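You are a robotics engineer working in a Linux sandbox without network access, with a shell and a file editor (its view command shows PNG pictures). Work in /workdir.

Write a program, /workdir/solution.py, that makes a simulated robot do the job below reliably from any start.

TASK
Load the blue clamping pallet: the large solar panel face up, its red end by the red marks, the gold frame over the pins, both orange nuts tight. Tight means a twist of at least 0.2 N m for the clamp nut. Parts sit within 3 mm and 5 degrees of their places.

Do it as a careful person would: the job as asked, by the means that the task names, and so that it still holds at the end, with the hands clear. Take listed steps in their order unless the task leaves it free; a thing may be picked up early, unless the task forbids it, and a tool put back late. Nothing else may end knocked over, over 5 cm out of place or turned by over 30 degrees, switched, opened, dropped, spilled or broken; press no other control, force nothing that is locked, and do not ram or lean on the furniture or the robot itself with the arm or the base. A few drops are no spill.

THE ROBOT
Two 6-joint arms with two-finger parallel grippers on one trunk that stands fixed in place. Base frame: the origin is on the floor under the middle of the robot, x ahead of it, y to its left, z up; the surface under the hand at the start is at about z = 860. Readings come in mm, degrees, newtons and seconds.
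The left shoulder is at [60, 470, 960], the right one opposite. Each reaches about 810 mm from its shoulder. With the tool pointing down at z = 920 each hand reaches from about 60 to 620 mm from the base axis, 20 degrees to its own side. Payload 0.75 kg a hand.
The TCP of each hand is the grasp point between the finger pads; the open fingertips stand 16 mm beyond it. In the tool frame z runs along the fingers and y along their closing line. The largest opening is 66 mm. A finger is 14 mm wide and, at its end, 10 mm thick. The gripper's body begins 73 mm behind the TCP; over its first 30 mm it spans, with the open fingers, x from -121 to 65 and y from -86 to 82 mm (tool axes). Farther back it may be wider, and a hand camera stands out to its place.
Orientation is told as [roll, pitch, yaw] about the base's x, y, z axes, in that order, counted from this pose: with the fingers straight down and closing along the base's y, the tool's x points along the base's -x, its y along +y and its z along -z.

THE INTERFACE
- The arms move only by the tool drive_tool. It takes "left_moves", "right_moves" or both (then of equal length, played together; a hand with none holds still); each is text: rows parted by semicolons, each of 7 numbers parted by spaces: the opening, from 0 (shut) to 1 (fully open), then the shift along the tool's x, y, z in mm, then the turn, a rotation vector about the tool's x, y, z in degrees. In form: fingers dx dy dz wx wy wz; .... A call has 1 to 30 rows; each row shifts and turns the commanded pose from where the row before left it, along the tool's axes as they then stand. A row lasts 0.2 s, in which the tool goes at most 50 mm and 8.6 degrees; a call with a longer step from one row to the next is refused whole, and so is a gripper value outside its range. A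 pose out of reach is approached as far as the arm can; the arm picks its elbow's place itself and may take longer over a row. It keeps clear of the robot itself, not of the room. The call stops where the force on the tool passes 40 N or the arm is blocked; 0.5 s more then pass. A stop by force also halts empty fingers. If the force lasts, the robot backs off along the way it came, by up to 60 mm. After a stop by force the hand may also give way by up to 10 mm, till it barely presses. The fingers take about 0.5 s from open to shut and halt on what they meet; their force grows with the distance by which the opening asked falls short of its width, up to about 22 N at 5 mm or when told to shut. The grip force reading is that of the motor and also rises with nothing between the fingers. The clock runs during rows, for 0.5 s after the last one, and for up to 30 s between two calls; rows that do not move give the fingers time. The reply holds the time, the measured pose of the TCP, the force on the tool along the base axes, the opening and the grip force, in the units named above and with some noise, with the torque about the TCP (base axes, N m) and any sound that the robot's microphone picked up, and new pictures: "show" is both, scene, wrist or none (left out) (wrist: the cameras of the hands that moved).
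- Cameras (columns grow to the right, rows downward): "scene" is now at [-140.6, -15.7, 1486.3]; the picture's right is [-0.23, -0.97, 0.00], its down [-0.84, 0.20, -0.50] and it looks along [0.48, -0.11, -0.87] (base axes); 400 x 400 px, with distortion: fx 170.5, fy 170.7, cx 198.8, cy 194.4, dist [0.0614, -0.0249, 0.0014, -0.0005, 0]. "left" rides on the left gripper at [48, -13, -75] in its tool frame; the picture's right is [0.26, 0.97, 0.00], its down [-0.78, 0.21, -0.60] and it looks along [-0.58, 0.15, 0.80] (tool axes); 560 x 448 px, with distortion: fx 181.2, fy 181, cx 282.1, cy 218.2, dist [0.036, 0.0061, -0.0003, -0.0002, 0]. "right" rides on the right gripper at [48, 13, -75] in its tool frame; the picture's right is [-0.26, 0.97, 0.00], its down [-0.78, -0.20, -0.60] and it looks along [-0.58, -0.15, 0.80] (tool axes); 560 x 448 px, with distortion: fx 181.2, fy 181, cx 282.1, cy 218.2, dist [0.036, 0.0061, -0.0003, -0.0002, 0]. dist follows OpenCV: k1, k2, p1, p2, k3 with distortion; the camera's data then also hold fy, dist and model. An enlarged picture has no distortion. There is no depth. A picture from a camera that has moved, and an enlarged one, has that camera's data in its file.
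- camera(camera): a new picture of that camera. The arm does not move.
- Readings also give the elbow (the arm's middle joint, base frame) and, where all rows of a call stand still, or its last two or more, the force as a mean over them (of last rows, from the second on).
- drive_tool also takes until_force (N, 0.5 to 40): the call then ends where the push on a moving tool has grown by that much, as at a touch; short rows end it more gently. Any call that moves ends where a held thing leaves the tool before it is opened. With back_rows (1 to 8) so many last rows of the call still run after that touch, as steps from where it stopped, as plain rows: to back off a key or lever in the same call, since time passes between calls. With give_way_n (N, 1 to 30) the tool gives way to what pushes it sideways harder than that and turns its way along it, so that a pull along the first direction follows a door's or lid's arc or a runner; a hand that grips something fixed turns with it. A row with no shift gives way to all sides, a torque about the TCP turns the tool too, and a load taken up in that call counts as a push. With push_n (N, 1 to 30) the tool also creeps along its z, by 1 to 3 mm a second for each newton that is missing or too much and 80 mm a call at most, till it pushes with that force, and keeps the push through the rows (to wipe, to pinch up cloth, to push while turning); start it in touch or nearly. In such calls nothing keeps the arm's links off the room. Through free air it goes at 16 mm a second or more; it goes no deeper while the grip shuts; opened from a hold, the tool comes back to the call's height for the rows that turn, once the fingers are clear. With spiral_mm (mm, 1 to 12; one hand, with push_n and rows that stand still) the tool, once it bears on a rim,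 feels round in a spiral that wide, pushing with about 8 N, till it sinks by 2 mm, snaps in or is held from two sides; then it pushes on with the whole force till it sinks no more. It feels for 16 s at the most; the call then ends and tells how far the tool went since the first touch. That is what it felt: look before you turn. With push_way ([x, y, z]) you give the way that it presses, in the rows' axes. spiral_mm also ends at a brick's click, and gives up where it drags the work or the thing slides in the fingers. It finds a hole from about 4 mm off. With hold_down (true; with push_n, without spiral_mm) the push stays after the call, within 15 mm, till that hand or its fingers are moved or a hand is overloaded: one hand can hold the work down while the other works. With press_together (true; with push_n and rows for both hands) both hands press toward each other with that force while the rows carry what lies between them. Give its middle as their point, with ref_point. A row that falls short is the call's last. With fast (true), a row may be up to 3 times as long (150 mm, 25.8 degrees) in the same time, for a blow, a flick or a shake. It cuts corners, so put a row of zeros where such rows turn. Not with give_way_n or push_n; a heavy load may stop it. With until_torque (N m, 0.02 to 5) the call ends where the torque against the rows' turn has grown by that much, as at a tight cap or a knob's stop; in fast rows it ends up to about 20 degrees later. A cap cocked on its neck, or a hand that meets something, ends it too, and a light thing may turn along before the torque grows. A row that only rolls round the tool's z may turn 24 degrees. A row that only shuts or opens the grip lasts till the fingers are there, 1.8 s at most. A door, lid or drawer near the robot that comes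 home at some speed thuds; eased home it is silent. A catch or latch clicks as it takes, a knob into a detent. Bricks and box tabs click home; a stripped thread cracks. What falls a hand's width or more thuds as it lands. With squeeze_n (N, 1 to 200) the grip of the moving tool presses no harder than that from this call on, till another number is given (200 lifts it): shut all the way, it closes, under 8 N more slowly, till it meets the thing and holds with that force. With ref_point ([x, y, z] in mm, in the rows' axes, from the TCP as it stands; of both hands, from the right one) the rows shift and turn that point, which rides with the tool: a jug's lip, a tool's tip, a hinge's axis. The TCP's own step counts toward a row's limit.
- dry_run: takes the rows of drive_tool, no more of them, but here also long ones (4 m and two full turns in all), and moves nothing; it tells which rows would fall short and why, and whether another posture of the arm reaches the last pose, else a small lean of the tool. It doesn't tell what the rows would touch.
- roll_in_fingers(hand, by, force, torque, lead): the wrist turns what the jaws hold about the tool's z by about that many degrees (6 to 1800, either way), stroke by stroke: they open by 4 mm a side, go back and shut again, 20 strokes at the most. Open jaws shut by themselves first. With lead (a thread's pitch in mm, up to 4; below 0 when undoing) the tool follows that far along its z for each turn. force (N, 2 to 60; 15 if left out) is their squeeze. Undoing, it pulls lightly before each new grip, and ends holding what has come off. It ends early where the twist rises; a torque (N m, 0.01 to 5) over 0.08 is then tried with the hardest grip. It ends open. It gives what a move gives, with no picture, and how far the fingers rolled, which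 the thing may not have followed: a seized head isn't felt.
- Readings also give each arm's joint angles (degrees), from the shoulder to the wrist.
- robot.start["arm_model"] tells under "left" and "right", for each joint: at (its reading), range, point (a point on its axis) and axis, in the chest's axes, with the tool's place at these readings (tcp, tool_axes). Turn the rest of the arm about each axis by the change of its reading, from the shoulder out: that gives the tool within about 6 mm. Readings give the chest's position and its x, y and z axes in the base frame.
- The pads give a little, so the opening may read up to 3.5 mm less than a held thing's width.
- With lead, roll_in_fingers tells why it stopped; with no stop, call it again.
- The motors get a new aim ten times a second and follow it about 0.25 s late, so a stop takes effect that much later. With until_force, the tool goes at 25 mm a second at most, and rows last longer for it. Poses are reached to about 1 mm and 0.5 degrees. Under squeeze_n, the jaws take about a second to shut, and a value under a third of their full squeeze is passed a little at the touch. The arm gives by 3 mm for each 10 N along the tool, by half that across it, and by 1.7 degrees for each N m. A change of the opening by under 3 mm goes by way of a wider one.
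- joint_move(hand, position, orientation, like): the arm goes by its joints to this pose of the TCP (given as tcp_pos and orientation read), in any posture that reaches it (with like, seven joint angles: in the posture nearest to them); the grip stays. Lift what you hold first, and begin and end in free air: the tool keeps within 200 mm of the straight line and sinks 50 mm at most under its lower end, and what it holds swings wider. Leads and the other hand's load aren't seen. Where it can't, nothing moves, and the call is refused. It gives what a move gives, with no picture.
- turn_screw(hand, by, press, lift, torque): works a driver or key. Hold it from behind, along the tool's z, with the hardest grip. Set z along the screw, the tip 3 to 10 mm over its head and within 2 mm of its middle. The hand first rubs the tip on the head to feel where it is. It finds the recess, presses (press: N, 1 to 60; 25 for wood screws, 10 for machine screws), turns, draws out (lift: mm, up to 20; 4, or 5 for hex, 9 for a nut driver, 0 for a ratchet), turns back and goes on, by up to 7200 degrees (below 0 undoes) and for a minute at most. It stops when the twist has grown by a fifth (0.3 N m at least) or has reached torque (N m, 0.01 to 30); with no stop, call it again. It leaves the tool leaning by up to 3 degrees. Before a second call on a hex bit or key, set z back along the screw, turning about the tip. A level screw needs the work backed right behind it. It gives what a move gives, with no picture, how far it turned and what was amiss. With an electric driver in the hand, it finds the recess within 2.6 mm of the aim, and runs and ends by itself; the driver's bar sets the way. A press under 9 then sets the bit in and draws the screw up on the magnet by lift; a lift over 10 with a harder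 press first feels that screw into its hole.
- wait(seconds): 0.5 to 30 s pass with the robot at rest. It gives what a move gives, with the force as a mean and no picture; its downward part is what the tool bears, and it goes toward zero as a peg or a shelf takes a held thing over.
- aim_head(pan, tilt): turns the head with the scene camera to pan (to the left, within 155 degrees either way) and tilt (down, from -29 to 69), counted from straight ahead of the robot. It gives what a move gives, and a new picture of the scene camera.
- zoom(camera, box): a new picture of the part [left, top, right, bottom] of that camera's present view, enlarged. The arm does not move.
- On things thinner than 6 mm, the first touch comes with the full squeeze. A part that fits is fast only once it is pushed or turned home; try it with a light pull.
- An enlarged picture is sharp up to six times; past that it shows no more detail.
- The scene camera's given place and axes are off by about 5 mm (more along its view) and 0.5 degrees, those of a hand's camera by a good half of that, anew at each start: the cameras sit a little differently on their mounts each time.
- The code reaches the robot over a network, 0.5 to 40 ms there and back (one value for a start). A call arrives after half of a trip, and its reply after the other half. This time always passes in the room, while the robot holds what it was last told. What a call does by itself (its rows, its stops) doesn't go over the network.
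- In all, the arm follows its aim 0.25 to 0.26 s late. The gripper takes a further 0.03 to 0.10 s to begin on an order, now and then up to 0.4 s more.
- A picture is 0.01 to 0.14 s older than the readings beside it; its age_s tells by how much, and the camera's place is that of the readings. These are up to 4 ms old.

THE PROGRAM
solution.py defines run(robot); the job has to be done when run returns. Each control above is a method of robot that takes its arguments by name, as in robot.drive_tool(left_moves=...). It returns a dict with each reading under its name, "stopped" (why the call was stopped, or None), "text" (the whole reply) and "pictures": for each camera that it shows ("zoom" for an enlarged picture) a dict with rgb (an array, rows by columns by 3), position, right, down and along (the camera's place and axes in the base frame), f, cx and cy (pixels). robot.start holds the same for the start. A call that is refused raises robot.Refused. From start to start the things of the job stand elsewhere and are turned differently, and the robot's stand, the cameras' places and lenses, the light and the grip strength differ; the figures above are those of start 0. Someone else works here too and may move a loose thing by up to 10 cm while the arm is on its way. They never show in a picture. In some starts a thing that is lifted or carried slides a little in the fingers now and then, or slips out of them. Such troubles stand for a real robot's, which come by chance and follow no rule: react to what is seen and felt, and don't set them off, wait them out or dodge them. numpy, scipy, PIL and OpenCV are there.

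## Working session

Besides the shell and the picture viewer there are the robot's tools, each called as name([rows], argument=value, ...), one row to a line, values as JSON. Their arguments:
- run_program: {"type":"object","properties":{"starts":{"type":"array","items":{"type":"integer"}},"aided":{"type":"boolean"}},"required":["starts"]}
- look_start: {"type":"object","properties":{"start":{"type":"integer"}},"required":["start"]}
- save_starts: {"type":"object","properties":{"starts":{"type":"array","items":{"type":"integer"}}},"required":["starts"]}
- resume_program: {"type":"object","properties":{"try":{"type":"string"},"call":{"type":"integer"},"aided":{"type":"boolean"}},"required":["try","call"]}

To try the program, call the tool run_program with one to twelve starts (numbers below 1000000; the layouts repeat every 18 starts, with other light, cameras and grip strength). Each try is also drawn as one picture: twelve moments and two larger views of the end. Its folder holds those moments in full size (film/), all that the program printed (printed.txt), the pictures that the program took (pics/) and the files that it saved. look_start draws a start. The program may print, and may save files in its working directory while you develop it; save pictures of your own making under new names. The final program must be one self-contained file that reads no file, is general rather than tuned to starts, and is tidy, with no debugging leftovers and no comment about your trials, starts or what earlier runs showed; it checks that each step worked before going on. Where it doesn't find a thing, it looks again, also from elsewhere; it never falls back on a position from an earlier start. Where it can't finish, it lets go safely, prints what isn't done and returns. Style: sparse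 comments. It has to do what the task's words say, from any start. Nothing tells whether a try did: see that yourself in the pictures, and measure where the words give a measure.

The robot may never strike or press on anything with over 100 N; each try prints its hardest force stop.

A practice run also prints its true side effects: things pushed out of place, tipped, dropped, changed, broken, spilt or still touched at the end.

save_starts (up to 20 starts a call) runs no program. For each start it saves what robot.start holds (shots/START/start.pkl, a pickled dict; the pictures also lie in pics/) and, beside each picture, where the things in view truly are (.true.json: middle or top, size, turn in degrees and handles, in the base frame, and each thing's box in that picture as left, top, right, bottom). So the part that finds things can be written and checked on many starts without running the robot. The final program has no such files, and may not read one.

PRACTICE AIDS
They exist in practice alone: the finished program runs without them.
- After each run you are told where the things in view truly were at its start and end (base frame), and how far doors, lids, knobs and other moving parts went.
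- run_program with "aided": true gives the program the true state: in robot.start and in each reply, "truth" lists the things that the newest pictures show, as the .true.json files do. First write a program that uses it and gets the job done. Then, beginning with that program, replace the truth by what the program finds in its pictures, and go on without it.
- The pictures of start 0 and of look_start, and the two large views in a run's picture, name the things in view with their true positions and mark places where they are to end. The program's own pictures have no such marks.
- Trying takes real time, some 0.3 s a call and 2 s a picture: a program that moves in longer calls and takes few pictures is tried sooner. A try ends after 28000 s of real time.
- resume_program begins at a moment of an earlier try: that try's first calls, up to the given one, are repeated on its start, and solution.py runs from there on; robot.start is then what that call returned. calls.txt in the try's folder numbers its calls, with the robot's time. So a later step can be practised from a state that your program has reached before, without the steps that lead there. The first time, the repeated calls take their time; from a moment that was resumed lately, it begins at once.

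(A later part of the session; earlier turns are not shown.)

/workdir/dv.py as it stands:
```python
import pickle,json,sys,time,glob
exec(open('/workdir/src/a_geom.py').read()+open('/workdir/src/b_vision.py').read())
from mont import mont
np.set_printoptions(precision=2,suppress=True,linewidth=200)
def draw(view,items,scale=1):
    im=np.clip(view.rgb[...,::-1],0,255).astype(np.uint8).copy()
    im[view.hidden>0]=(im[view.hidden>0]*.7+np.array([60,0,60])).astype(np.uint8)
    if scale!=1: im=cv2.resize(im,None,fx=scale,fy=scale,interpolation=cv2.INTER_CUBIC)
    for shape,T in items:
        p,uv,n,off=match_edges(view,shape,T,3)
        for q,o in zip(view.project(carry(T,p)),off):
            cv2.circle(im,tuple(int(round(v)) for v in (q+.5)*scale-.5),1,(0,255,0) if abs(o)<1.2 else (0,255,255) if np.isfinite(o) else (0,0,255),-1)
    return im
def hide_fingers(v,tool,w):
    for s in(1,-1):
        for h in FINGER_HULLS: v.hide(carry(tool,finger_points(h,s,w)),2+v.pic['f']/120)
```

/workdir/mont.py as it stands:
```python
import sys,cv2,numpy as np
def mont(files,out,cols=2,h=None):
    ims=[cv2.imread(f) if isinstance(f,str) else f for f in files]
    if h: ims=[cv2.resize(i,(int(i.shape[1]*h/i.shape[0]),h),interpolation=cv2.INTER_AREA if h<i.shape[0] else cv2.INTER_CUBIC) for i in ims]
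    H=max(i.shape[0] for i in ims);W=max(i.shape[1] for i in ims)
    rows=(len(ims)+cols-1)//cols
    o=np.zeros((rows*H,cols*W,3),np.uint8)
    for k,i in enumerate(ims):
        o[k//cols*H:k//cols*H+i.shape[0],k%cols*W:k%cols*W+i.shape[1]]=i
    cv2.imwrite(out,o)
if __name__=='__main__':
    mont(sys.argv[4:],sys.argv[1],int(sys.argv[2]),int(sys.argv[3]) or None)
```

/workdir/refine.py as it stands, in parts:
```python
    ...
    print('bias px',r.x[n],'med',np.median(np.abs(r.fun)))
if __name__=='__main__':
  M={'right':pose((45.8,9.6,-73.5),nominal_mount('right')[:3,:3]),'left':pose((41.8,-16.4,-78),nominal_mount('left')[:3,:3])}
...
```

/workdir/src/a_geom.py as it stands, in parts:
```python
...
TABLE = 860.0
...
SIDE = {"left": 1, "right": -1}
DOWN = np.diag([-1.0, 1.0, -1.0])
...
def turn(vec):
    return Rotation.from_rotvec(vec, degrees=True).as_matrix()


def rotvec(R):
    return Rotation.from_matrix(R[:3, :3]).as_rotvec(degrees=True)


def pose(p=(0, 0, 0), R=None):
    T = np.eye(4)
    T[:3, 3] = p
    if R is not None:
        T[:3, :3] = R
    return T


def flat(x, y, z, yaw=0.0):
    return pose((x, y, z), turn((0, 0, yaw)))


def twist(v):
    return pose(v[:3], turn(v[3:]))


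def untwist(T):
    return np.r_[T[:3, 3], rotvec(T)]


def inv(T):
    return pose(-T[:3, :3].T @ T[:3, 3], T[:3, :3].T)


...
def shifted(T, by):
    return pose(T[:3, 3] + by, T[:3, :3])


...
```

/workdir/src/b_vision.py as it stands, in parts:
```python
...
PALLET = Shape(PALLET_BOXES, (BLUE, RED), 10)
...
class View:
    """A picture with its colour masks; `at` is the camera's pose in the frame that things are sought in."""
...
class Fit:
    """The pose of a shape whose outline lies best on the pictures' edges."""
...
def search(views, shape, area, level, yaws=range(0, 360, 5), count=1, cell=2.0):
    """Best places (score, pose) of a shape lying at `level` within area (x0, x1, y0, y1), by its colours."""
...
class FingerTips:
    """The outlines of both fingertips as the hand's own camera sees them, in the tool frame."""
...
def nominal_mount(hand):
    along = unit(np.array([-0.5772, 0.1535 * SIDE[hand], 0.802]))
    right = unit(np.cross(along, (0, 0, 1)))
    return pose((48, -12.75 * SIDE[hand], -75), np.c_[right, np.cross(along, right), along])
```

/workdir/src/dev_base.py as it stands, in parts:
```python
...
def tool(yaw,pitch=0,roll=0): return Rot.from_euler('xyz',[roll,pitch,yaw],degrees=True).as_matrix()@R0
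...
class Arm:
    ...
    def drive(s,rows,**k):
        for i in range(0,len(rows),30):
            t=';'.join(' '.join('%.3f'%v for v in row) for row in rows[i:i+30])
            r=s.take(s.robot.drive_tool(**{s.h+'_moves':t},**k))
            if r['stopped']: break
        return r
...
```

```bash
cd /workdir && cat > sysid.py <<'E'
exec(open('dv.py').read())
from scipy.optimize import least_squares
def fk(q,h):
    s=SIDE[h];q1,q2,q3,q4,q5,q6=q
    R=turn((0,0,-s*q1));p=np.array([60,470.*s,960])
    R=R@turn((0,q2,0));p=p+R@[60,0,300]
    R=R@turn((0,q3-90,0));p=p+R@[300,0,0]
    R=R@turn((-s*q4,0,0))@turn((0,q5,0));p=p+R@[200,0,0]
    return pose(p,R@turn((-s*q6,0,0))@np.array([[0,0,1],[0,1,0],[-1,0,0.]]))
def ik(T,h,q0):
    return least_squares(lambda q:untwist(inv(T)@fk(q,h))*[1,1,1,3,3,3],q0).x
def rd(r,h): return pose(r[h+'_tcp_pos'],Rotation.from_euler('xyz',r[h+'_orientation'],degrees=True).as_matrix()@DOWN)
def qq(r,h): return np.array(r[h+'_joint angles'])[[0,1,3,4,5,6]]
if __name__=='__main__':
  ims=[];h='left'
  for run in ('009_start5','009_start6'):
    log=pickle.load(open(f'runs/{run}/calls.pkl','rb'))
    tr=[t for t in log[0][2]['truth'] if t['name']=='clamping pallet'][0];TP=flat(*tr['centre'][:2],860,tr['yaw'])
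    cmd=fk(qq(log[0][2],h),h);M=None;D=[];last=log[0][2]
    for n,k,r in log[1:]:
        if n=='zoom':
            if M is None:
                f=Fit([View(r['pictures']['zoom'],nominal_mount(h))],FingerTips(last['left_width']),np.eye(4),(4,4,4,.2,.2,.2),(40,25,12,6,3,3));M=inv(f.T)@nominal_mount(h);print(M[:3,3],f.share)
            else: ims.append(r['pictures']['zoom']['rgb'][::-1,::-1,::-1].copy())
        if n=='drive_tool':
            last=r
            if 'left_moves' in k:
                for row in k['left_moves'].split(';'): cmd=cmd@twist(np.array(row.split(),float)[1:])
        if h in r.get('pictures',{}):
            q=qq(last,h);tool=fk(q,h);v=View(r['pictures'][h],tool@M);hide_fingers(v,tool,66)
            sc,T=search([v],PALLET,(TP[0,3]-30,TP[0,3]+30,TP[1,3]-30,TP[1,3]+30),TABLE)[0];f=Fit([v],PALLET,T)
            if sc>.3 and f.share>.6: D.append(dict(q=q,qc=ik(cmd,h,q),cmd=cmd.copy(),true=TP@inv(f.T)@tool,qt=ik(TP@inv(f.T)@tool,h,q),n=n,f=np.array(last[h+'_ft_force']),rows=len(k.get('left_moves','').split(';')),sh=f.share))
    pickle.dump(D,open(f'tmp/{run}.pkl','wb'))
    print(run,len(D))
    for d in D[:22:2]: print(d['q'],d['qc']-d['q'],d['qt']-d['q'],rotvec(d['true']@inv(fk(d['q'],h))),(d['true']-fk(d['q'],h))[:3,3])
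  mont(ims,'tmp/m.png',4,300)
E
python3 sysid.py; python3 - <<'E'
exec(open('/workdir/sysid.py').read().split('if __name__')[0])
import matplotlib;matplotlib.use('Agg');import matplotlib.pyplot as plt
fig,ax=plt.subplots(4,4,figsize=(16,10))
for c,run in enumerate(('009_start5','009_start6')):
    D=[d for d in pickle.load(open(f'tmp/{run}.pkl','rb')) if d['n']=='drive_tool']
    for j,jj in enumerate((0,1,2,4)):
        a=ax[j,2*c];a.plot([d['qc'][jj] for d in D],'.-',label='cmd');a.plot([d['q'][jj] for d in D],'.-',label='read');a.set_title(f'j{jj}')
    for j in range(3):
        a=ax[j,2*c+1];e=np.array([(d['true']-fk(d['q'],'left'))[j,3] for d in D]);a.plot(e,'.-');a.set_title('true-read xyz'[:10]+'xyz'[j])
    ax[3,2*c+1].plot([rotvec(d['true']@inv(fk(d['q'],'left'))) for d in D])
plt.tight_layout();plt.savefig('tmp/m2.png')
E
```

```text
[ 43.54 -11.2  -70.99] 0.8181818181818182
009_start5 92
[  60.9   16.5   84.3    2.    71.4 -109.4] [-0.44  0.7  -0.91  1.03  0.31 -0.76] [ 0.52  0.42 -0.43 -1.93 -0.59 -0.87] [ 0.44 -2.06 -1.74] [ 3.79 -2.51 -0.84]
[ 62.5  27.5  69.4  -3.8  82.5 -85.1] [-0.07  0.52 -0.81  0.45  0.4   0.25] [ 0.5   0.53 -0.67 -2.01 -0.23 -0.97] [ 0.66 -1.92 -1.72] [ 4.05 -2.18 -0.43]
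[ 60.2  35.7  48.6  -1.8 101.8 -66.3] [-0.51 -1.86 -0.15  0.48  0.6   0.29] [ 0.69  0.4  -0.43 -2.13 -0.37 -0.83] [ 0.69 -1.95 -1.32] [ 2.46 -1.92 -1.16]
[ 57.4  42.9  41.4   3.8 102.5 -45.9] [-0.45 -2.49  0.91  0.81 -0.76 -0.19] [ 0.75 -0.24  0.63 -2.18 -0.84 -0.72] [ 0.7  -2.03 -1.21] [ 0.97 -0.5  -1.47]
[ 61.3  51.9  17.4  -6.2 110.8 -23.1] [-0.05  1.58 -3.57  0.38  1.72  0.21] [ 0.89 -0.81  2.01 -2.18 -1.4  -0.62] [ 0.89 -1.92 -0.92] [-0.65 -1.46 -1.12]
[60.7 38.  56.6 -4.6 90.4  0. ] [-2.25  1.24 -5.78  6.7   2.33  9.42] [ 1.1  -0.88  1.77 -2.55 -1.66 -0.15] [ 0.55 -2.57 -1.65] [-1.03 -0.21 -0.37]
[52.4 32.4 52.9  6.7 88.8 13.9] [-2.   -1.46  1.1   5.   -2.3  10.08] [ 1.2  -0.66  1.37 -2.36 -1.35 -0.4 ] [ 0.9  -2.31 -1.28] [-2.56 -1.45 -1.83]
[55.3 36.9 45.  -3.6 91.7 39. ] [-2.3   1.62 -2.01  5.02  0.76  9.83] [ 1.16 -0.4   0.92 -2.18 -1.05 -0.42] [ 0.84 -2.11 -1.36] [-2.35 -2.84 -0.3 ]
[ 52.5  40.3  35.8   4.3 100.6  59.4] [-2.71 -1.13  3.62  5.75 -3.48 10.09] [ 1.46 -0.07  0.23 -2.46 -0.66 -0.21] [ 1.02 -2.23 -1.05] [-3.37 -4.49 -0.86]
[56.  34.  59.2  2.7 82.2 83.5] [-2.04 -0.79 -1.19  5.47 -0.89  9.39] [ 1.48  0.24 -0.23 -2.4  -0.35 -0.02] [ 1.03 -2.19 -1.62] [-3.49 -4.62 -1.08]
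[ 50.8  28.2  57.1   1.9  91.7 100.8] [-2.15 -0.37  2.63  5.8  -2.2   9.57] [ 1.35  0.19 -0.15 -2.05 -0.74 -0.23] [ 0.73 -2.04 -1.4 ] [-1.75 -5.45 -0.81]
[ 42.89  -8.31 -71.08] 0.906832298136646
009_start6 92
[  61.    18.9   81.     1.7   72.2 -109.1] [-0.02  0.28 -0.69  0.63  0.38 -0.85] [ 0.03 -0.24  0.19 -0.87 -0.84 -1.16] [-0.3  -1.34 -1.3 ] [ 3.28 -0.44  1.31]
[ 62.6  30.3  64.4  -3.8  84.9 -84.5] [ 0.13  0.25 -0.6   0.21  0.49 -0.06] [ 0.18 -0.1  -0.21 -1.22 -0.25 -0.88] [ 0.12 -1.32 -1.17] [ 3.18 -0.32  2.34]
[ 60.4  39.1  42.5  -2.  104.8 -66.2] [-0.22 -2.54  1.11  0.43 -0.19  0.19] [ 0.18 -0.27 -0.07 -1.22 -0.27 -0.79] [ 0.05 -1.26 -0.8 ] [2.64 0.42 2.77]
[ 57.4  46.8  34.1   3.8 105.9 -45.8] [ 0.35 -1.36 -1.75  0.68  0.2   2.33] [ 0.33 -1.04  1.65 -1.35 -1.17 -0.66] [ 0.16 -1.37 -0.71] [0.92 1.25 1.11]
[ 59.4  57.8  14.5   0.1 113.9 -30.8] [ 3.14 -2.74 -3.19 -6.98 -2.79 11.63] [ 0.37 -4.41  8.28 -1.19 -4.59 -0.45] [-0.06 -1.32 -0.54] [-0.34  1.22  1.92]
[60.1 39.  50.6 -4.3 93.2  0.2] [  4.5   13.16 -39.29 -10.24  17.19  26.27] [ 0.59 -1.14  1.73 -1.32 -1.17 -0.26] [ 0.17 -1.41 -0.95] [-1.56  1.1   1.89]
[52.6 35.3 49.   6.4 90.1 14.6] [  6.94  -5.73  -5.54 -14.08  -2.28  31.66] [ 0.7  -1.13  1.78 -1.5  -1.24 -0.27] [ 0.42 -1.57 -0.71] [-2.29  0.75  0.62]
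[55.3 40.8 37.9 -3.4 94.8 38.7] [  5.33   7.45 -26.59 -13.59  11.76  25.91] [ 0.76 -0.51  0.64 -1.33 -0.43 -0.23] [ 0.52 -1.26 -0.75] [-2.5  -1.24  1.91]
[ 53.1  45.3  27.1   3.8 104.4  60.2] [  5.11   1.24 -15.79 -11.51   3.25  27.22] [ 0.89 -1.01  1.62 -1.42 -1.15 -0.06] [ 0.36 -1.39 -0.47] [-3.27 -2.09  1.26]
[56.  36.7 54.2  2.9 84.4 83.4] [  5.25  -0.59 -13.53 -13.14   2.89  31.16] [ 1.05 -0.19  0.02 -1.66 -0.28  0.11] [ 0.55 -1.62 -0.95] [-3.08 -2.93  1.51]
[ 51.3  31.3  51.8   1.8  94.2 101.4] [  7.64  -5.18  -2.59 -10.84  -1.81  33.09] [ 0.99  0.04 -0.33 -1.57 -0.14  0.03] [ 0.62 -1.49 -0.77] [-1.85 -3.26  1.36]Traceback (most recent call last):
  File "<stdin>", line 2, in <module>
ModuleNotFoundError: No module named 'matplotlib'
```

```bash
cd /workdir && cat > s2.py <<'E'
exec(open('/workdir/sysid.py').read().split('if __name__')[0])
for run in ('009_start5','009_start6'):
    D=pickle.load(open(f'tmp/{run}.pkl','rb'));B=D[:22]
    def model(x,q): return fk(q+np.r_[x[:5],0],'left')@twist(x[5:11])
    def res(x,DD=B): 
        return np.concatenate([np.r_[(d['true']-shifted(model(x,d['q']),[x[11],x[12],0]))[:3,3],3*rotvec(d['true']@inv(model(x,d['q'])))] for d in DD]+[x[:5]*.3,x[5:8]*.1,x[8:10]*2,x[11:]])
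    r=least_squares(res,np.zeros(13));print(run,r.x,'\n rms',r.fun[:132].reshape(-1,6).std(0))
    S=D[22:];e=res(r.x,S)[:6*len(S)].reshape(-1,6);print(' small: mean',e.mean(0),'std',e.std(0),'diff std',np.diff(e,axis=0).std(0)/1.41)
    # re-anchor command on small moves
    log=pickle.load(open(f'runs/{run}/calls.pkl','rb'));calls=[(k,r) for n,k,r in log if n=='drive_tool' and 'show' in k]
    best=None
    def lag(x):
        cmd=fk(qq(calls[0][1],'left'),'left')@twist(x);o=[]
        for k,r in calls[1:]:
            for row in k['left_moves'].split(';'): cmd=cmd@twist(np.array(row.split(),float)[1:])
            q=qq(r,'left');o.append((q,cmd.copy()))
        return o
    x=least_squares(lambda x:np.concatenate([untwist(inv(c)@fk(q,'left')) for q,c in lag(x)]),np.zeros(6)).x
    o=lag(x);Q=np.array([q for q,c in o]);QC=np.array([ik(c,'left',q) for q,c in o])
    if run=='009_start5':
      for i in range(1,36): print(QC[i]-QC[i-1],Q[i]-Q[i-1],QC[i]-Q[i],calls[i+1][1]['left_ft_force'],round(calls[i+1][1]['clock']-calls[i][1]['clock'],1))
E
python3 s2.py
```

```text
009_start5 [ 1.03  0.19  0.14 -2.19 -0.81  3.25  0.36 -1.35  0.01 -0.01  0.48  0.47 -0.73] 
 rms [0.39 0.45 0.44 0.55 0.45 0.26]
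 small: mean [ 0.06 -0.21  0.02  0.31 -0.2   0.32] std [0.26 0.2  0.31 0.19 0.2  0.16] diff std [0.22 0.16 0.28 0.16 0.15 0.11]
[-0.33 -0.21  0.54  0.   -0.33 -0.33] [-0.1  0.1  0.   0.  -0.4 -0.2] [-0.29  0.44  0.55  0.45 -0.4  -0.5 ] [2.0, -4.6, 4.7] 0.7
[-0.01 -0.55  1.25 -0.2  -1.27  0.21] [-0.1  0.   1.4  0.  -1.3 -0.1] [-0.2  -0.1   0.4   0.26 -0.37 -0.19] [4.8, -10.6, 3.8] 0.9
[-0.01  0.22 -0.55  0.    0.33 -0.01] [-0.1  0.  -0.2  0.   0.1  0. ] [-0.1   0.12  0.05  0.26 -0.14 -0.19] [-8.6, 12.0, -4.5] 0.8
[ 0.25 -0.7   1.18 -0.01 -0.48  0.25] [0.  0.  0.2 0.  0.  0. ] [ 0.15 -0.59  1.03  0.25 -0.63  0.06] [6.8, -10.0, 4.7] 0.9
[ 0.53  1.12 -2.81 -0.01  1.69  0.54] [ 0.6 -0.1 -1.4  0.   0.9  0.5] [ 0.08  0.64 -0.38  0.24  0.16  0.1 ] [-8.1, 14.7, -4.8] 0.7
[-0.19  1.21 -1.46  0.    0.25 -0.19] [ 0.   1.  -1.7  0.   0.4  0. ] [-0.11  0.85 -0.14  0.24  0.01 -0.1 ] [-11.0, 16.7, -4.9] 0.9
[-1.09 -1.7   3.6   0.03 -1.9  -1.1 ] [-1.   0.   2.6  0.  -1.4 -1. ] [-0.2  -0.85  0.86  0.27 -0.49 -0.19] [8.1, -13.6, 3.7] 0.7
[ 0.24 -0.87  0.7  -0.5  -0.6  -0.2 ] [ 0.   0.   0.6 -0.3 -0.5 -0.3] [ 0.04 -1.72  0.97  0.07 -0.59 -0.09] [10.9, -17.3, 2.5] 0.9
[-0.06 -2.03  3.46  0.   -1.42 -0.06] [ 0.  -2.   3.6  0.  -1.5  0. ] [-0.03 -1.75  0.82  0.07 -0.52 -0.14] [11.5, -18.2, 2.9] 0.8
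[ 0.13  2.32 -5.98 -0.23  4.54 -0.57] [ 0.  -0.1 -5.   0.   4.  -0.4] [ 0.1   0.67 -0.16 -0.16  0.02 -0.31] [-10.2, 14.5, -5.5] 0.9
[ 0.07  0.97 -1.32 -0.    0.36  0.06] [ 0.   0.7 -1.1  0.   0.3  0. ] [ 0.17  0.94 -0.38 -0.16  0.08 -0.25] [-10.7, 16.1, -5.5] 0.7
[-0.05 -0.74  1.84  0.   -1.09 -0.04] [ 0.   0.1  0.8  0.  -0.6  0. ] [ 0.12  0.1   0.66 -0.16 -0.41 -0.29] [5.5, -7.3, 4.0] 0.9
[ 0.25 -0.58  1.46 -0.01 -0.88  0.26] [ 0.1  0.   1.2  0.  -0.7  0. ] [ 0.27 -0.48  0.92 -0.17 -0.59 -0.03] [7.4, -10.3, 3.8] 0.7
[ 0.29  0.23 -0.24 -0.23  0.08  0.49] [ 0.4  0.   0.2 -0.2 -0.1  0.3] [ 0.16 -0.25  0.48 -0.2  -0.41  0.16] [5.2, -7.6, 3.1] 1.0
[ 0.08 -0.07  0.31 -0.   -0.24  0.08] [ 0.1  0.   0.   0.  -0.1  0.1] [ 0.14 -0.32  0.79 -0.2  -0.55  0.15] [4.1, -5.6, 2.1] 0.7
[ 0.25 -0.9   1.9  -0.45 -2.37 -0.01] [ 0.2  0.   2.3 -0.5 -2.5  0. ] [ 0.19 -1.22  0.39 -0.16 -0.42  0.13] [9.3, -13.8, 2.0] 0.9
[ 0.17  0.05 -0.12 -0.01  0.08  0.17] [0.2 0.  0.  0.  0.  0. ] [ 0.16 -1.17  0.27 -0.17 -0.34  0.3 ] [4.6, -7.3, 0.1] 0.7
[ 0.32  0.12  0.29 -0.01 -0.4   0.33] [ 0.3 -0.1  0.  -0.1 -0.3  0.2] [ 0.18 -0.95  0.56 -0.08 -0.45  0.43] [9.1, -12.0, 2.8] 1.0
[-0.04 -0.09 -0.06  0.    0.14 -0.04] [0.  0.  0.1 0.  0.  0. ] [ 0.14 -1.04  0.4  -0.08 -0.3   0.38] [10.0, -14.4, 2.3] 0.7
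[-0.12  0.5  -0.94  0.01  0.44 -0.13] [ 0.   0.  -0.4  0.   0.3  0. ] [ 0.01 -0.54 -0.14 -0.07 -0.16  0.25] [-4.6, 6.0, -5.0] 0.9
[-0.16  1.5  -4.14  0.01  2.64 -0.22] [ 0.   0.  -3.7  0.   2.3  0. ] [-0.14  0.96 -0.58 -0.06  0.18  0.03] [-9.2, 15.2, -4.6] 0.7
[-0.3   0.71 -3.09  0.01  2.37 -0.35] [-0.3  0.9 -3.6  0.   2.6 -0.4] [-0.15  0.77 -0.07 -0.05 -0.05  0.08] [-11.3, 17.2, -6.4] 0.9
[ 0.45 -0.62  2.42 -0.35 -1.94  0.14] [ 0.1  0.   2.2 -0.4 -1.9  0.2] [ 0.2   0.15  0.14 -0.01 -0.09  0.02] [6.8, -8.4, 4.3] 0.7
[-0.16  0.11  0.41  0.01 -0.52 -0.14] [ 0.1  0.   0.4  0.  -0.6  0. ] [-0.06  0.25  0.15  0.   -0.01 -0.13] [5.5, -6.8, 4.4] 1.0
[-0.03 -1.1   2.73  0.   -1.64  0.02] [ 0.   0.   2.5  0.  -1.5  0. ] [-0.08 -0.84  0.39  0.   -0.15 -0.1 ] [8.8, -14.7, 3.3] 0.7
[-0.12 -1.7   2.77  0.56 -1.48  0.37] [ 0.  -0.5  1.7  0.2 -0.6  0.2] [-0.2  -2.04  1.45  0.37 -1.03  0.07] [11.4, -18.6, 3.0] 0.9
[ 0.01 -0.05  0.46 -0.   -0.41  0.01] [ 0.  -0.2  0.7  0.  -0.4  0. ] [-0.2  -1.89  1.22  0.36 -1.04  0.08] [11.0, -19.4, 2.4] 0.7
[ 0.39 -1.95  2.46 -0.02 -0.5   0.4 ] [ 0.1 -2.3  3.   0.  -0.9  0.5] [ 0.1  -1.54  0.67  0.34 -0.64 -0.01] [11.2, -17.3, 2.1] 0.9
[-0.26  0.8  -1.49  0.02  0.68 -0.28] [ 0.  -0.1 -0.5  0.1  0.   0. ] [-0.16 -0.63 -0.32  0.26  0.04 -0.29] [-3.0, 4.5, -4.6] 0.7
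[ 0.01  0.62 -0.99  0.    0.38 -0.  ] [ 0.   0.  -1.2  0.   0.5  0. ] [-0.16 -0.02 -0.11  0.26 -0.08 -0.29] [-6.3, 9.5, -4.6] 1.0
[ 0.1   0.12  0.29 -0.01 -0.41  0.11] [ 0.   0.  -0.1  0.   0.   0. ] [-0.05  0.1   0.28  0.25 -0.49 -0.18] [-3.0, 4.9, -1.3] 0.7
[ 0.56  0.07  0.86 -0.03 -0.92  0.58] [ 0.4  0.   0.7  0.  -1.   0.4] [ 0.11  0.17  0.44  0.22 -0.41  0.  ] [4.7, -6.9, 4.4] 0.9
[ 0.04  0.06 -0.07 -0.    0.01  0.04] [ 0.   0.   0.   0.  -0.1  0.1] [ 0.15  0.23  0.37  0.22 -0.3  -0.06] [4.6, -4.3, 3.6] 0.7
[ 0.03  0.45 -0.62 -0.68  0.67  0.41] [ 0.1  0.  -0.1 -0.7  0.3  0.5] [ 0.07  0.68 -0.16  0.24  0.07 -0.15] [-6.3, 11.0, -3.3] 0.9
[-0.23 -0.06  0.2   0.01 -0.14 -0.23] [0. 0. 0. 0. 0. 0.] [-0.16  0.63  0.04  0.25 -0.07 -0.38] [-6.1, 11.5, -3.5] 0.8
009_start6 [ 0.55 -0.16  0.11 -1.28 -0.41  3.21  0.3  -0.75 -0.1  -0.16  0.41  0.21 -0.49] 
 rms [0.43 0.34 0.38 0.38 0.4  0.2 ]
 small: mean [-0.29 -0.03  0.16 -0.01 -0.44  0.14] std [0.32 0.22 0.38 0.15 0.27 0.12] diff std [0.28 0.18 0.33 0.13 0.18 0.1 ]
```

View /workdir/tmp/m.png

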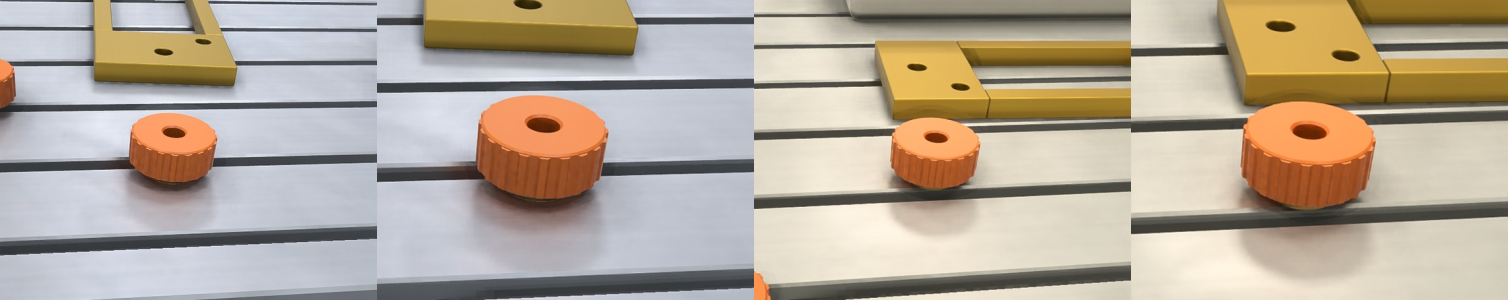

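```bash
cd /workdir && cat > s3.py <<'E'
exec(open('/workdir/sysid.py').read().split('if __name__')[0])
def jac(q,h):
    T=fk(q,h);J=[]
    for e in np.eye(6):
        T2=fk(q+e*.01,h);J.append(np.r_[(T2-T)[:3,3]/1000,np.radians(rotvec(T2@inv(T)))]/np.radians(.01))
    return np.array(J).T
for run in ('009_start5','009_start6'):
    log=pickle.load(open(f'runs/{run}/calls.pkl','rb'));calls=[(k,r) for n,k,r in log if n=='drive_tool' and 'show' in k]
    def lag(x):
        cmd=fk(qq(calls[0][1],'left'),'left')@twist(x);o=[]
        for k,r in calls[1:]:
            for row in k['left_moves'].split(';'): cmd=cmd@twist(np.array(row.split(),float)[1:])
            q=qq(r,'left');o.append((q,cmd.copy()))
        return o
    x=least_squares(lambda x:np.concatenate([untwist(inv(c)@fk(q,'left')) for q,c in lag(x)]),np.zeros(6)).x
    o=lag(x);Q=np.array([q for q,c in o]);QC=np.array([ik(c,'left',q) for q,c in o])
    tau=np.array([-jac(qq(r,'left'),'left').T@np.r_[r['left_ft_force'],r['left_wrist_torque']] for k,r in calls[1:]])
    print(run)
    for j in range(6):
        dq=np.diff(Q[:,j]);t=tau[1:,j];l=(QC-Q)[1:,j]
        print(j,'tau+',t[dq>.15].mean().round(2),t[dq>.15].std().round(2),'tau-',t[dq<-.15].mean().round(2),t[dq<-.15].std().round(2),'lag+',l[dq>.15].mean().round(2),l[dq>.15].std().round(2),'lag-',l[dq<-.15].mean().round(2),l[dq<-.15].std().round(2),'fit',np.polyfit(t,l,1))
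    if run[-1]=='5':
      for i in range(0,40): print((QC[i]-Q[i])[[1,2,4]],tau[i][[1,2,4]],(o[i][1]-fk(Q[i],'left'))[:3,3],calls[i+1][0]['left_moves'][:28])
E
python3 s3.py
```

```text
009_start5
0 tau+ 0.25 0.24 tau- -0.24 0.2 lag+ 0.13 0.05 lag- -0.21 0.06 fit [ 0.3  -0.03]
1 tau+ -2.07 0.54 tau- 1.01 0.83 lag+ 0.81 0.18 lag- -1.7 0.28 fit [-0.23 -0.21]
2 tau+ 3.7 1.0 tau- -3.86 1.01 lag+ 0.7 0.44 lag- -0.06 0.32 fit [0.1 0.3]
3 tau+ 0.03 0.03 tau- -0.02 0.11 lag+ 0.2 0.13 lag- -0.01 0.13 fit [0.02 0.08]
4 tau+ -2.78 1.01 tau- 2.27 1.8 lag+ -0.06 0.22 lag- -0.47 0.31 fit [-0.06 -0.29]
5 tau+ 0.03 0.01 tau- -0.02 0.02 lag+ 0.12 0.13 lag- -0.25 0.16 fit [ 3.41 -0.07]
[ 0.76  0.01 -0.47] [-1.62 -4.37 -3.65] [ 0.04 -2.   -7.13] 1.000 -1.592 1.073 1.383 0.0
[ 0.44  0.55 -0.4 ] [2.26 2.12 0.77] [ 0.75  0.93 -7.05] 1.000 0.283 3.175 0.806 0.00
[-0.1   0.4  -0.37] [1.74 3.1  2.02] [ 0.79  0.56 -1.11] 1.000 -0.277 0.757 1.393 -0.
[ 0.12  0.05 -0.14] [-2.15 -3.97 -2.72] [ 0.26 -0.25 -1.34] 1.000 -0.743 -0.038 -0.809 0
[-0.59  1.03 -0.63] [2.24 3.49 2.15] [-2.63 -0.09  0.08] 1.000 2.645 -2.024 -0.405 0.
[ 0.64 -0.38  0.16] [-2.19 -4.34 -3.12] [-0.96 -1.5  -4.02] 1.000 -2.996 -5.459 -4.121 0
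[ 0.85 -0.14  0.01] [-2.26 -4.92 -3.79] [ 0.44 -0.3  -7.32] 1.000 -4.100 1.272 3.830 -0.
[-0.85  0.86 -0.49] [1.79 3.94 2.88] [0.16 1.53 3.46] 1.000 4.113 10.875 2.771 -0.
[-1.72  0.97 -0.59] [1.29 4.61 3.86] [-1.15  0.66 11.13] 1.000 0.279 -0.506 -4.527 -0
[-1.75  0.82 -0.52] [1.47 5.1  4.05] [-0.59  0.9  11.98] 1.000 7.049 1.419 -0.946 0.0
[ 0.67 -0.16  0.02] [-2.35 -4.63 -3.31] [-0.02 -0.72 -5.47] 1.000 -5.009 -0.934 -9.546 -
[ 0.94 -0.38  0.08] [-2.39 -4.92 -3.67] [-0.24 -1.53 -6.84] 1.000 -3.066 -0.963 2.172 0.
[ 0.1   0.66 -0.41] [1.77 2.63 1.57] [-0.83  0.27 -4.36] 1.000 2.247 0.693 2.621 -0.0
[-0.48  0.92 -0.59] [1.68 3.28 2.26] [-2.21 -0.19 -0.32] 1.000 2.137 -2.162 2.214 -0.
[-0.25  0.48 -0.41] [1.4  2.48 1.63] [-0.78 -0.28 -0.12] 1.000 -0.318 -1.952 0.842 -0
[-0.32  0.79 -0.55] [0.82 1.69 1.12] [-0.91  0.31 -1.11] 1.000 0.315 -0.713 0.969 -0.
[-1.22  0.39 -0.42] [0.99 3.8  3.13] [-0.97 -0.8   9.45] 1.000 -1.565 -0.995 1.466 -0
[-1.17  0.27 -0.34] [-0.01  1.67  1.61] [-0.61 -0.75  9.63] 1.000 0.007 -1.557 -0.206 -0
[-0.95  0.56 -0.45] [1.32 3.62 2.74] [-1.38 -0.44  6.03] 1.000 0.073 -3.034 2.575 -0.
[-1.04  0.4  -0.3 ] [1.14 4.06 3.31] [-1.04 -0.28  7.68] 1.000 0.210 0.430 -1.122 -0.
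[-0.54 -0.14 -0.16] [-2.49 -2.8  -1.29] [ 0.66 -0.85  5.87] 1.000 -1.883 0.927 -0.191 -0
[ 0.96 -0.58  0.18] [-1.99 -4.42 -3.36] [ 2.11 -0.38 -5.98] 1.000 -5.224 1.012 -7.469 -0
[ 0.77 -0.07 -0.05] [-2.71 -5.18 -3.93] [ 1.7   0.27 -6.91] 1.000 -2.232 2.796 -9.337 -0
[ 0.15  0.14 -0.09] [1.94 3.   1.93] [-1.64 -0.93 -2.15] 1.000 1.456 -3.013 6.622 -0.
[ 0.25  0.15 -0.01] [2.01 2.65 1.49] [ 0.25  0.62 -3.26] 1.000 -0.534 1.329 3.224 -0.
[-0.84  0.39 -0.15] [1.57 4.11 3.21] [0.22 1.1  5.93] 1.000 3.542 0.535 3.886 0.00
[-2.04  1.45 -1.03] [1.49 5.06 4.13] [-0.25  1.61 11.48] 1.000 4.427 -0.284 -1.469 0.
[-1.89  1.22 -1.04] [1.16 4.98 4.18] [ 0.15  0.83 11.35] 1.000 0.292 -0.067 1.928 0.0
[-1.54  0.67 -0.64] [0.9  4.67 3.89] [-1.93 -0.89 10.71] 1.000 7.189 -2.639 -5.411 -0
[-0.63 -0.32  0.04] [-2.2  -2.28 -0.88] [ 1.02 -0.43  7.6 ] 1.000 -3.256 2.012 -0.279 -0
[-0.02 -0.11 -0.08] [-2.08 -3.39 -2.04] [ 0.85 -0.25  0.76] 1.000 -2.172 -0.335 0.572 0.
[ 0.1   0.28 -0.49] [-0.81 -1.7  -1.33] [ 0.09 -0.85 -2.42] 1.000 -0.177 -1.037 2.641 0.
[ 0.17  0.44 -0.41] [2.04 2.76 1.43] [-1.55 -0.84 -3.95] 1.000 0.734 -5.188 5.041 -0.
[ 0.23  0.37 -0.3 ] [1.62 2.05 0.97] [-1.96 -0.92 -4.14] 1.000 -0.144 -0.416 0.172 -0
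[ 0.68 -0.16  0.07] [-1.58 -3.45 -2.45] [-1.11 -1.08 -5.62] 1.000 -0.124 2.125 0.960 -0.
[ 0.63  0.04 -0.07] [-1.69 -3.58 -2.53] [ 0.61  0.22 -6.1 ] 1.000 -0.061 2.143 0.540 0.0
[ 0.89 -0.19  0.08] [-2.26 -4.83 -3.44] [ 1.32  0.42 -7.47] 1.000 -6.832 3.426 5.001 -0.
[ 1.13 -0.41  0.31] [-1.9  -4.53 -3.38] [ 0.68  0.04 -8.54] 1.000 -0.545 -0.507 1.164 -0
[ 0.32  0.58 -0.18] [1.53 2.01 1.  ] [-0.08  1.64 -6.15] 1.000 2.463 0.464 1.647 -0.0
[-0.15  0.38 -0.1 ] [1.89 3.29 2.08] [-0.87  0.62 -0.57] 1.000 1.898 -1.015 1.215 -0.
009_start6
0 tau+ 0.13 0.26 tau- -0.03 0.27 lag+ 0.07 0.06 lag- -0.19 0.08 fit [ 0.13 -0.06]
1 tau+ -2.82 0.97 tau- 1.84 0.89 lag+ 0.85 0.27 lag- -1.51 0.38 fit [-0.21 -0.21]
2 tau+ 4.48 1.45 tau- -5.0 1.25 lag+ 0.76 0.5 lag- -0.26 0.45 fit [0.1  0.28]
3 tau+ -0.03 0.05 tau- 0.02 0.07 lag+ 0.29 0.14 lag- 0.06 0.11 fit [0.09 0.13]
4 tau+ -3.6 1.24 tau- 3.32 1.46 lag+ 0.12 0.29 lag- -0.48 0.36 fit [-0.07 -0.24]
5 tau+ 0.02 0.02 tau- -0.02 0.03 lag+ 0.03 0.17 lag- -0.17 0.14 fit [ 2.65 -0.07]
```

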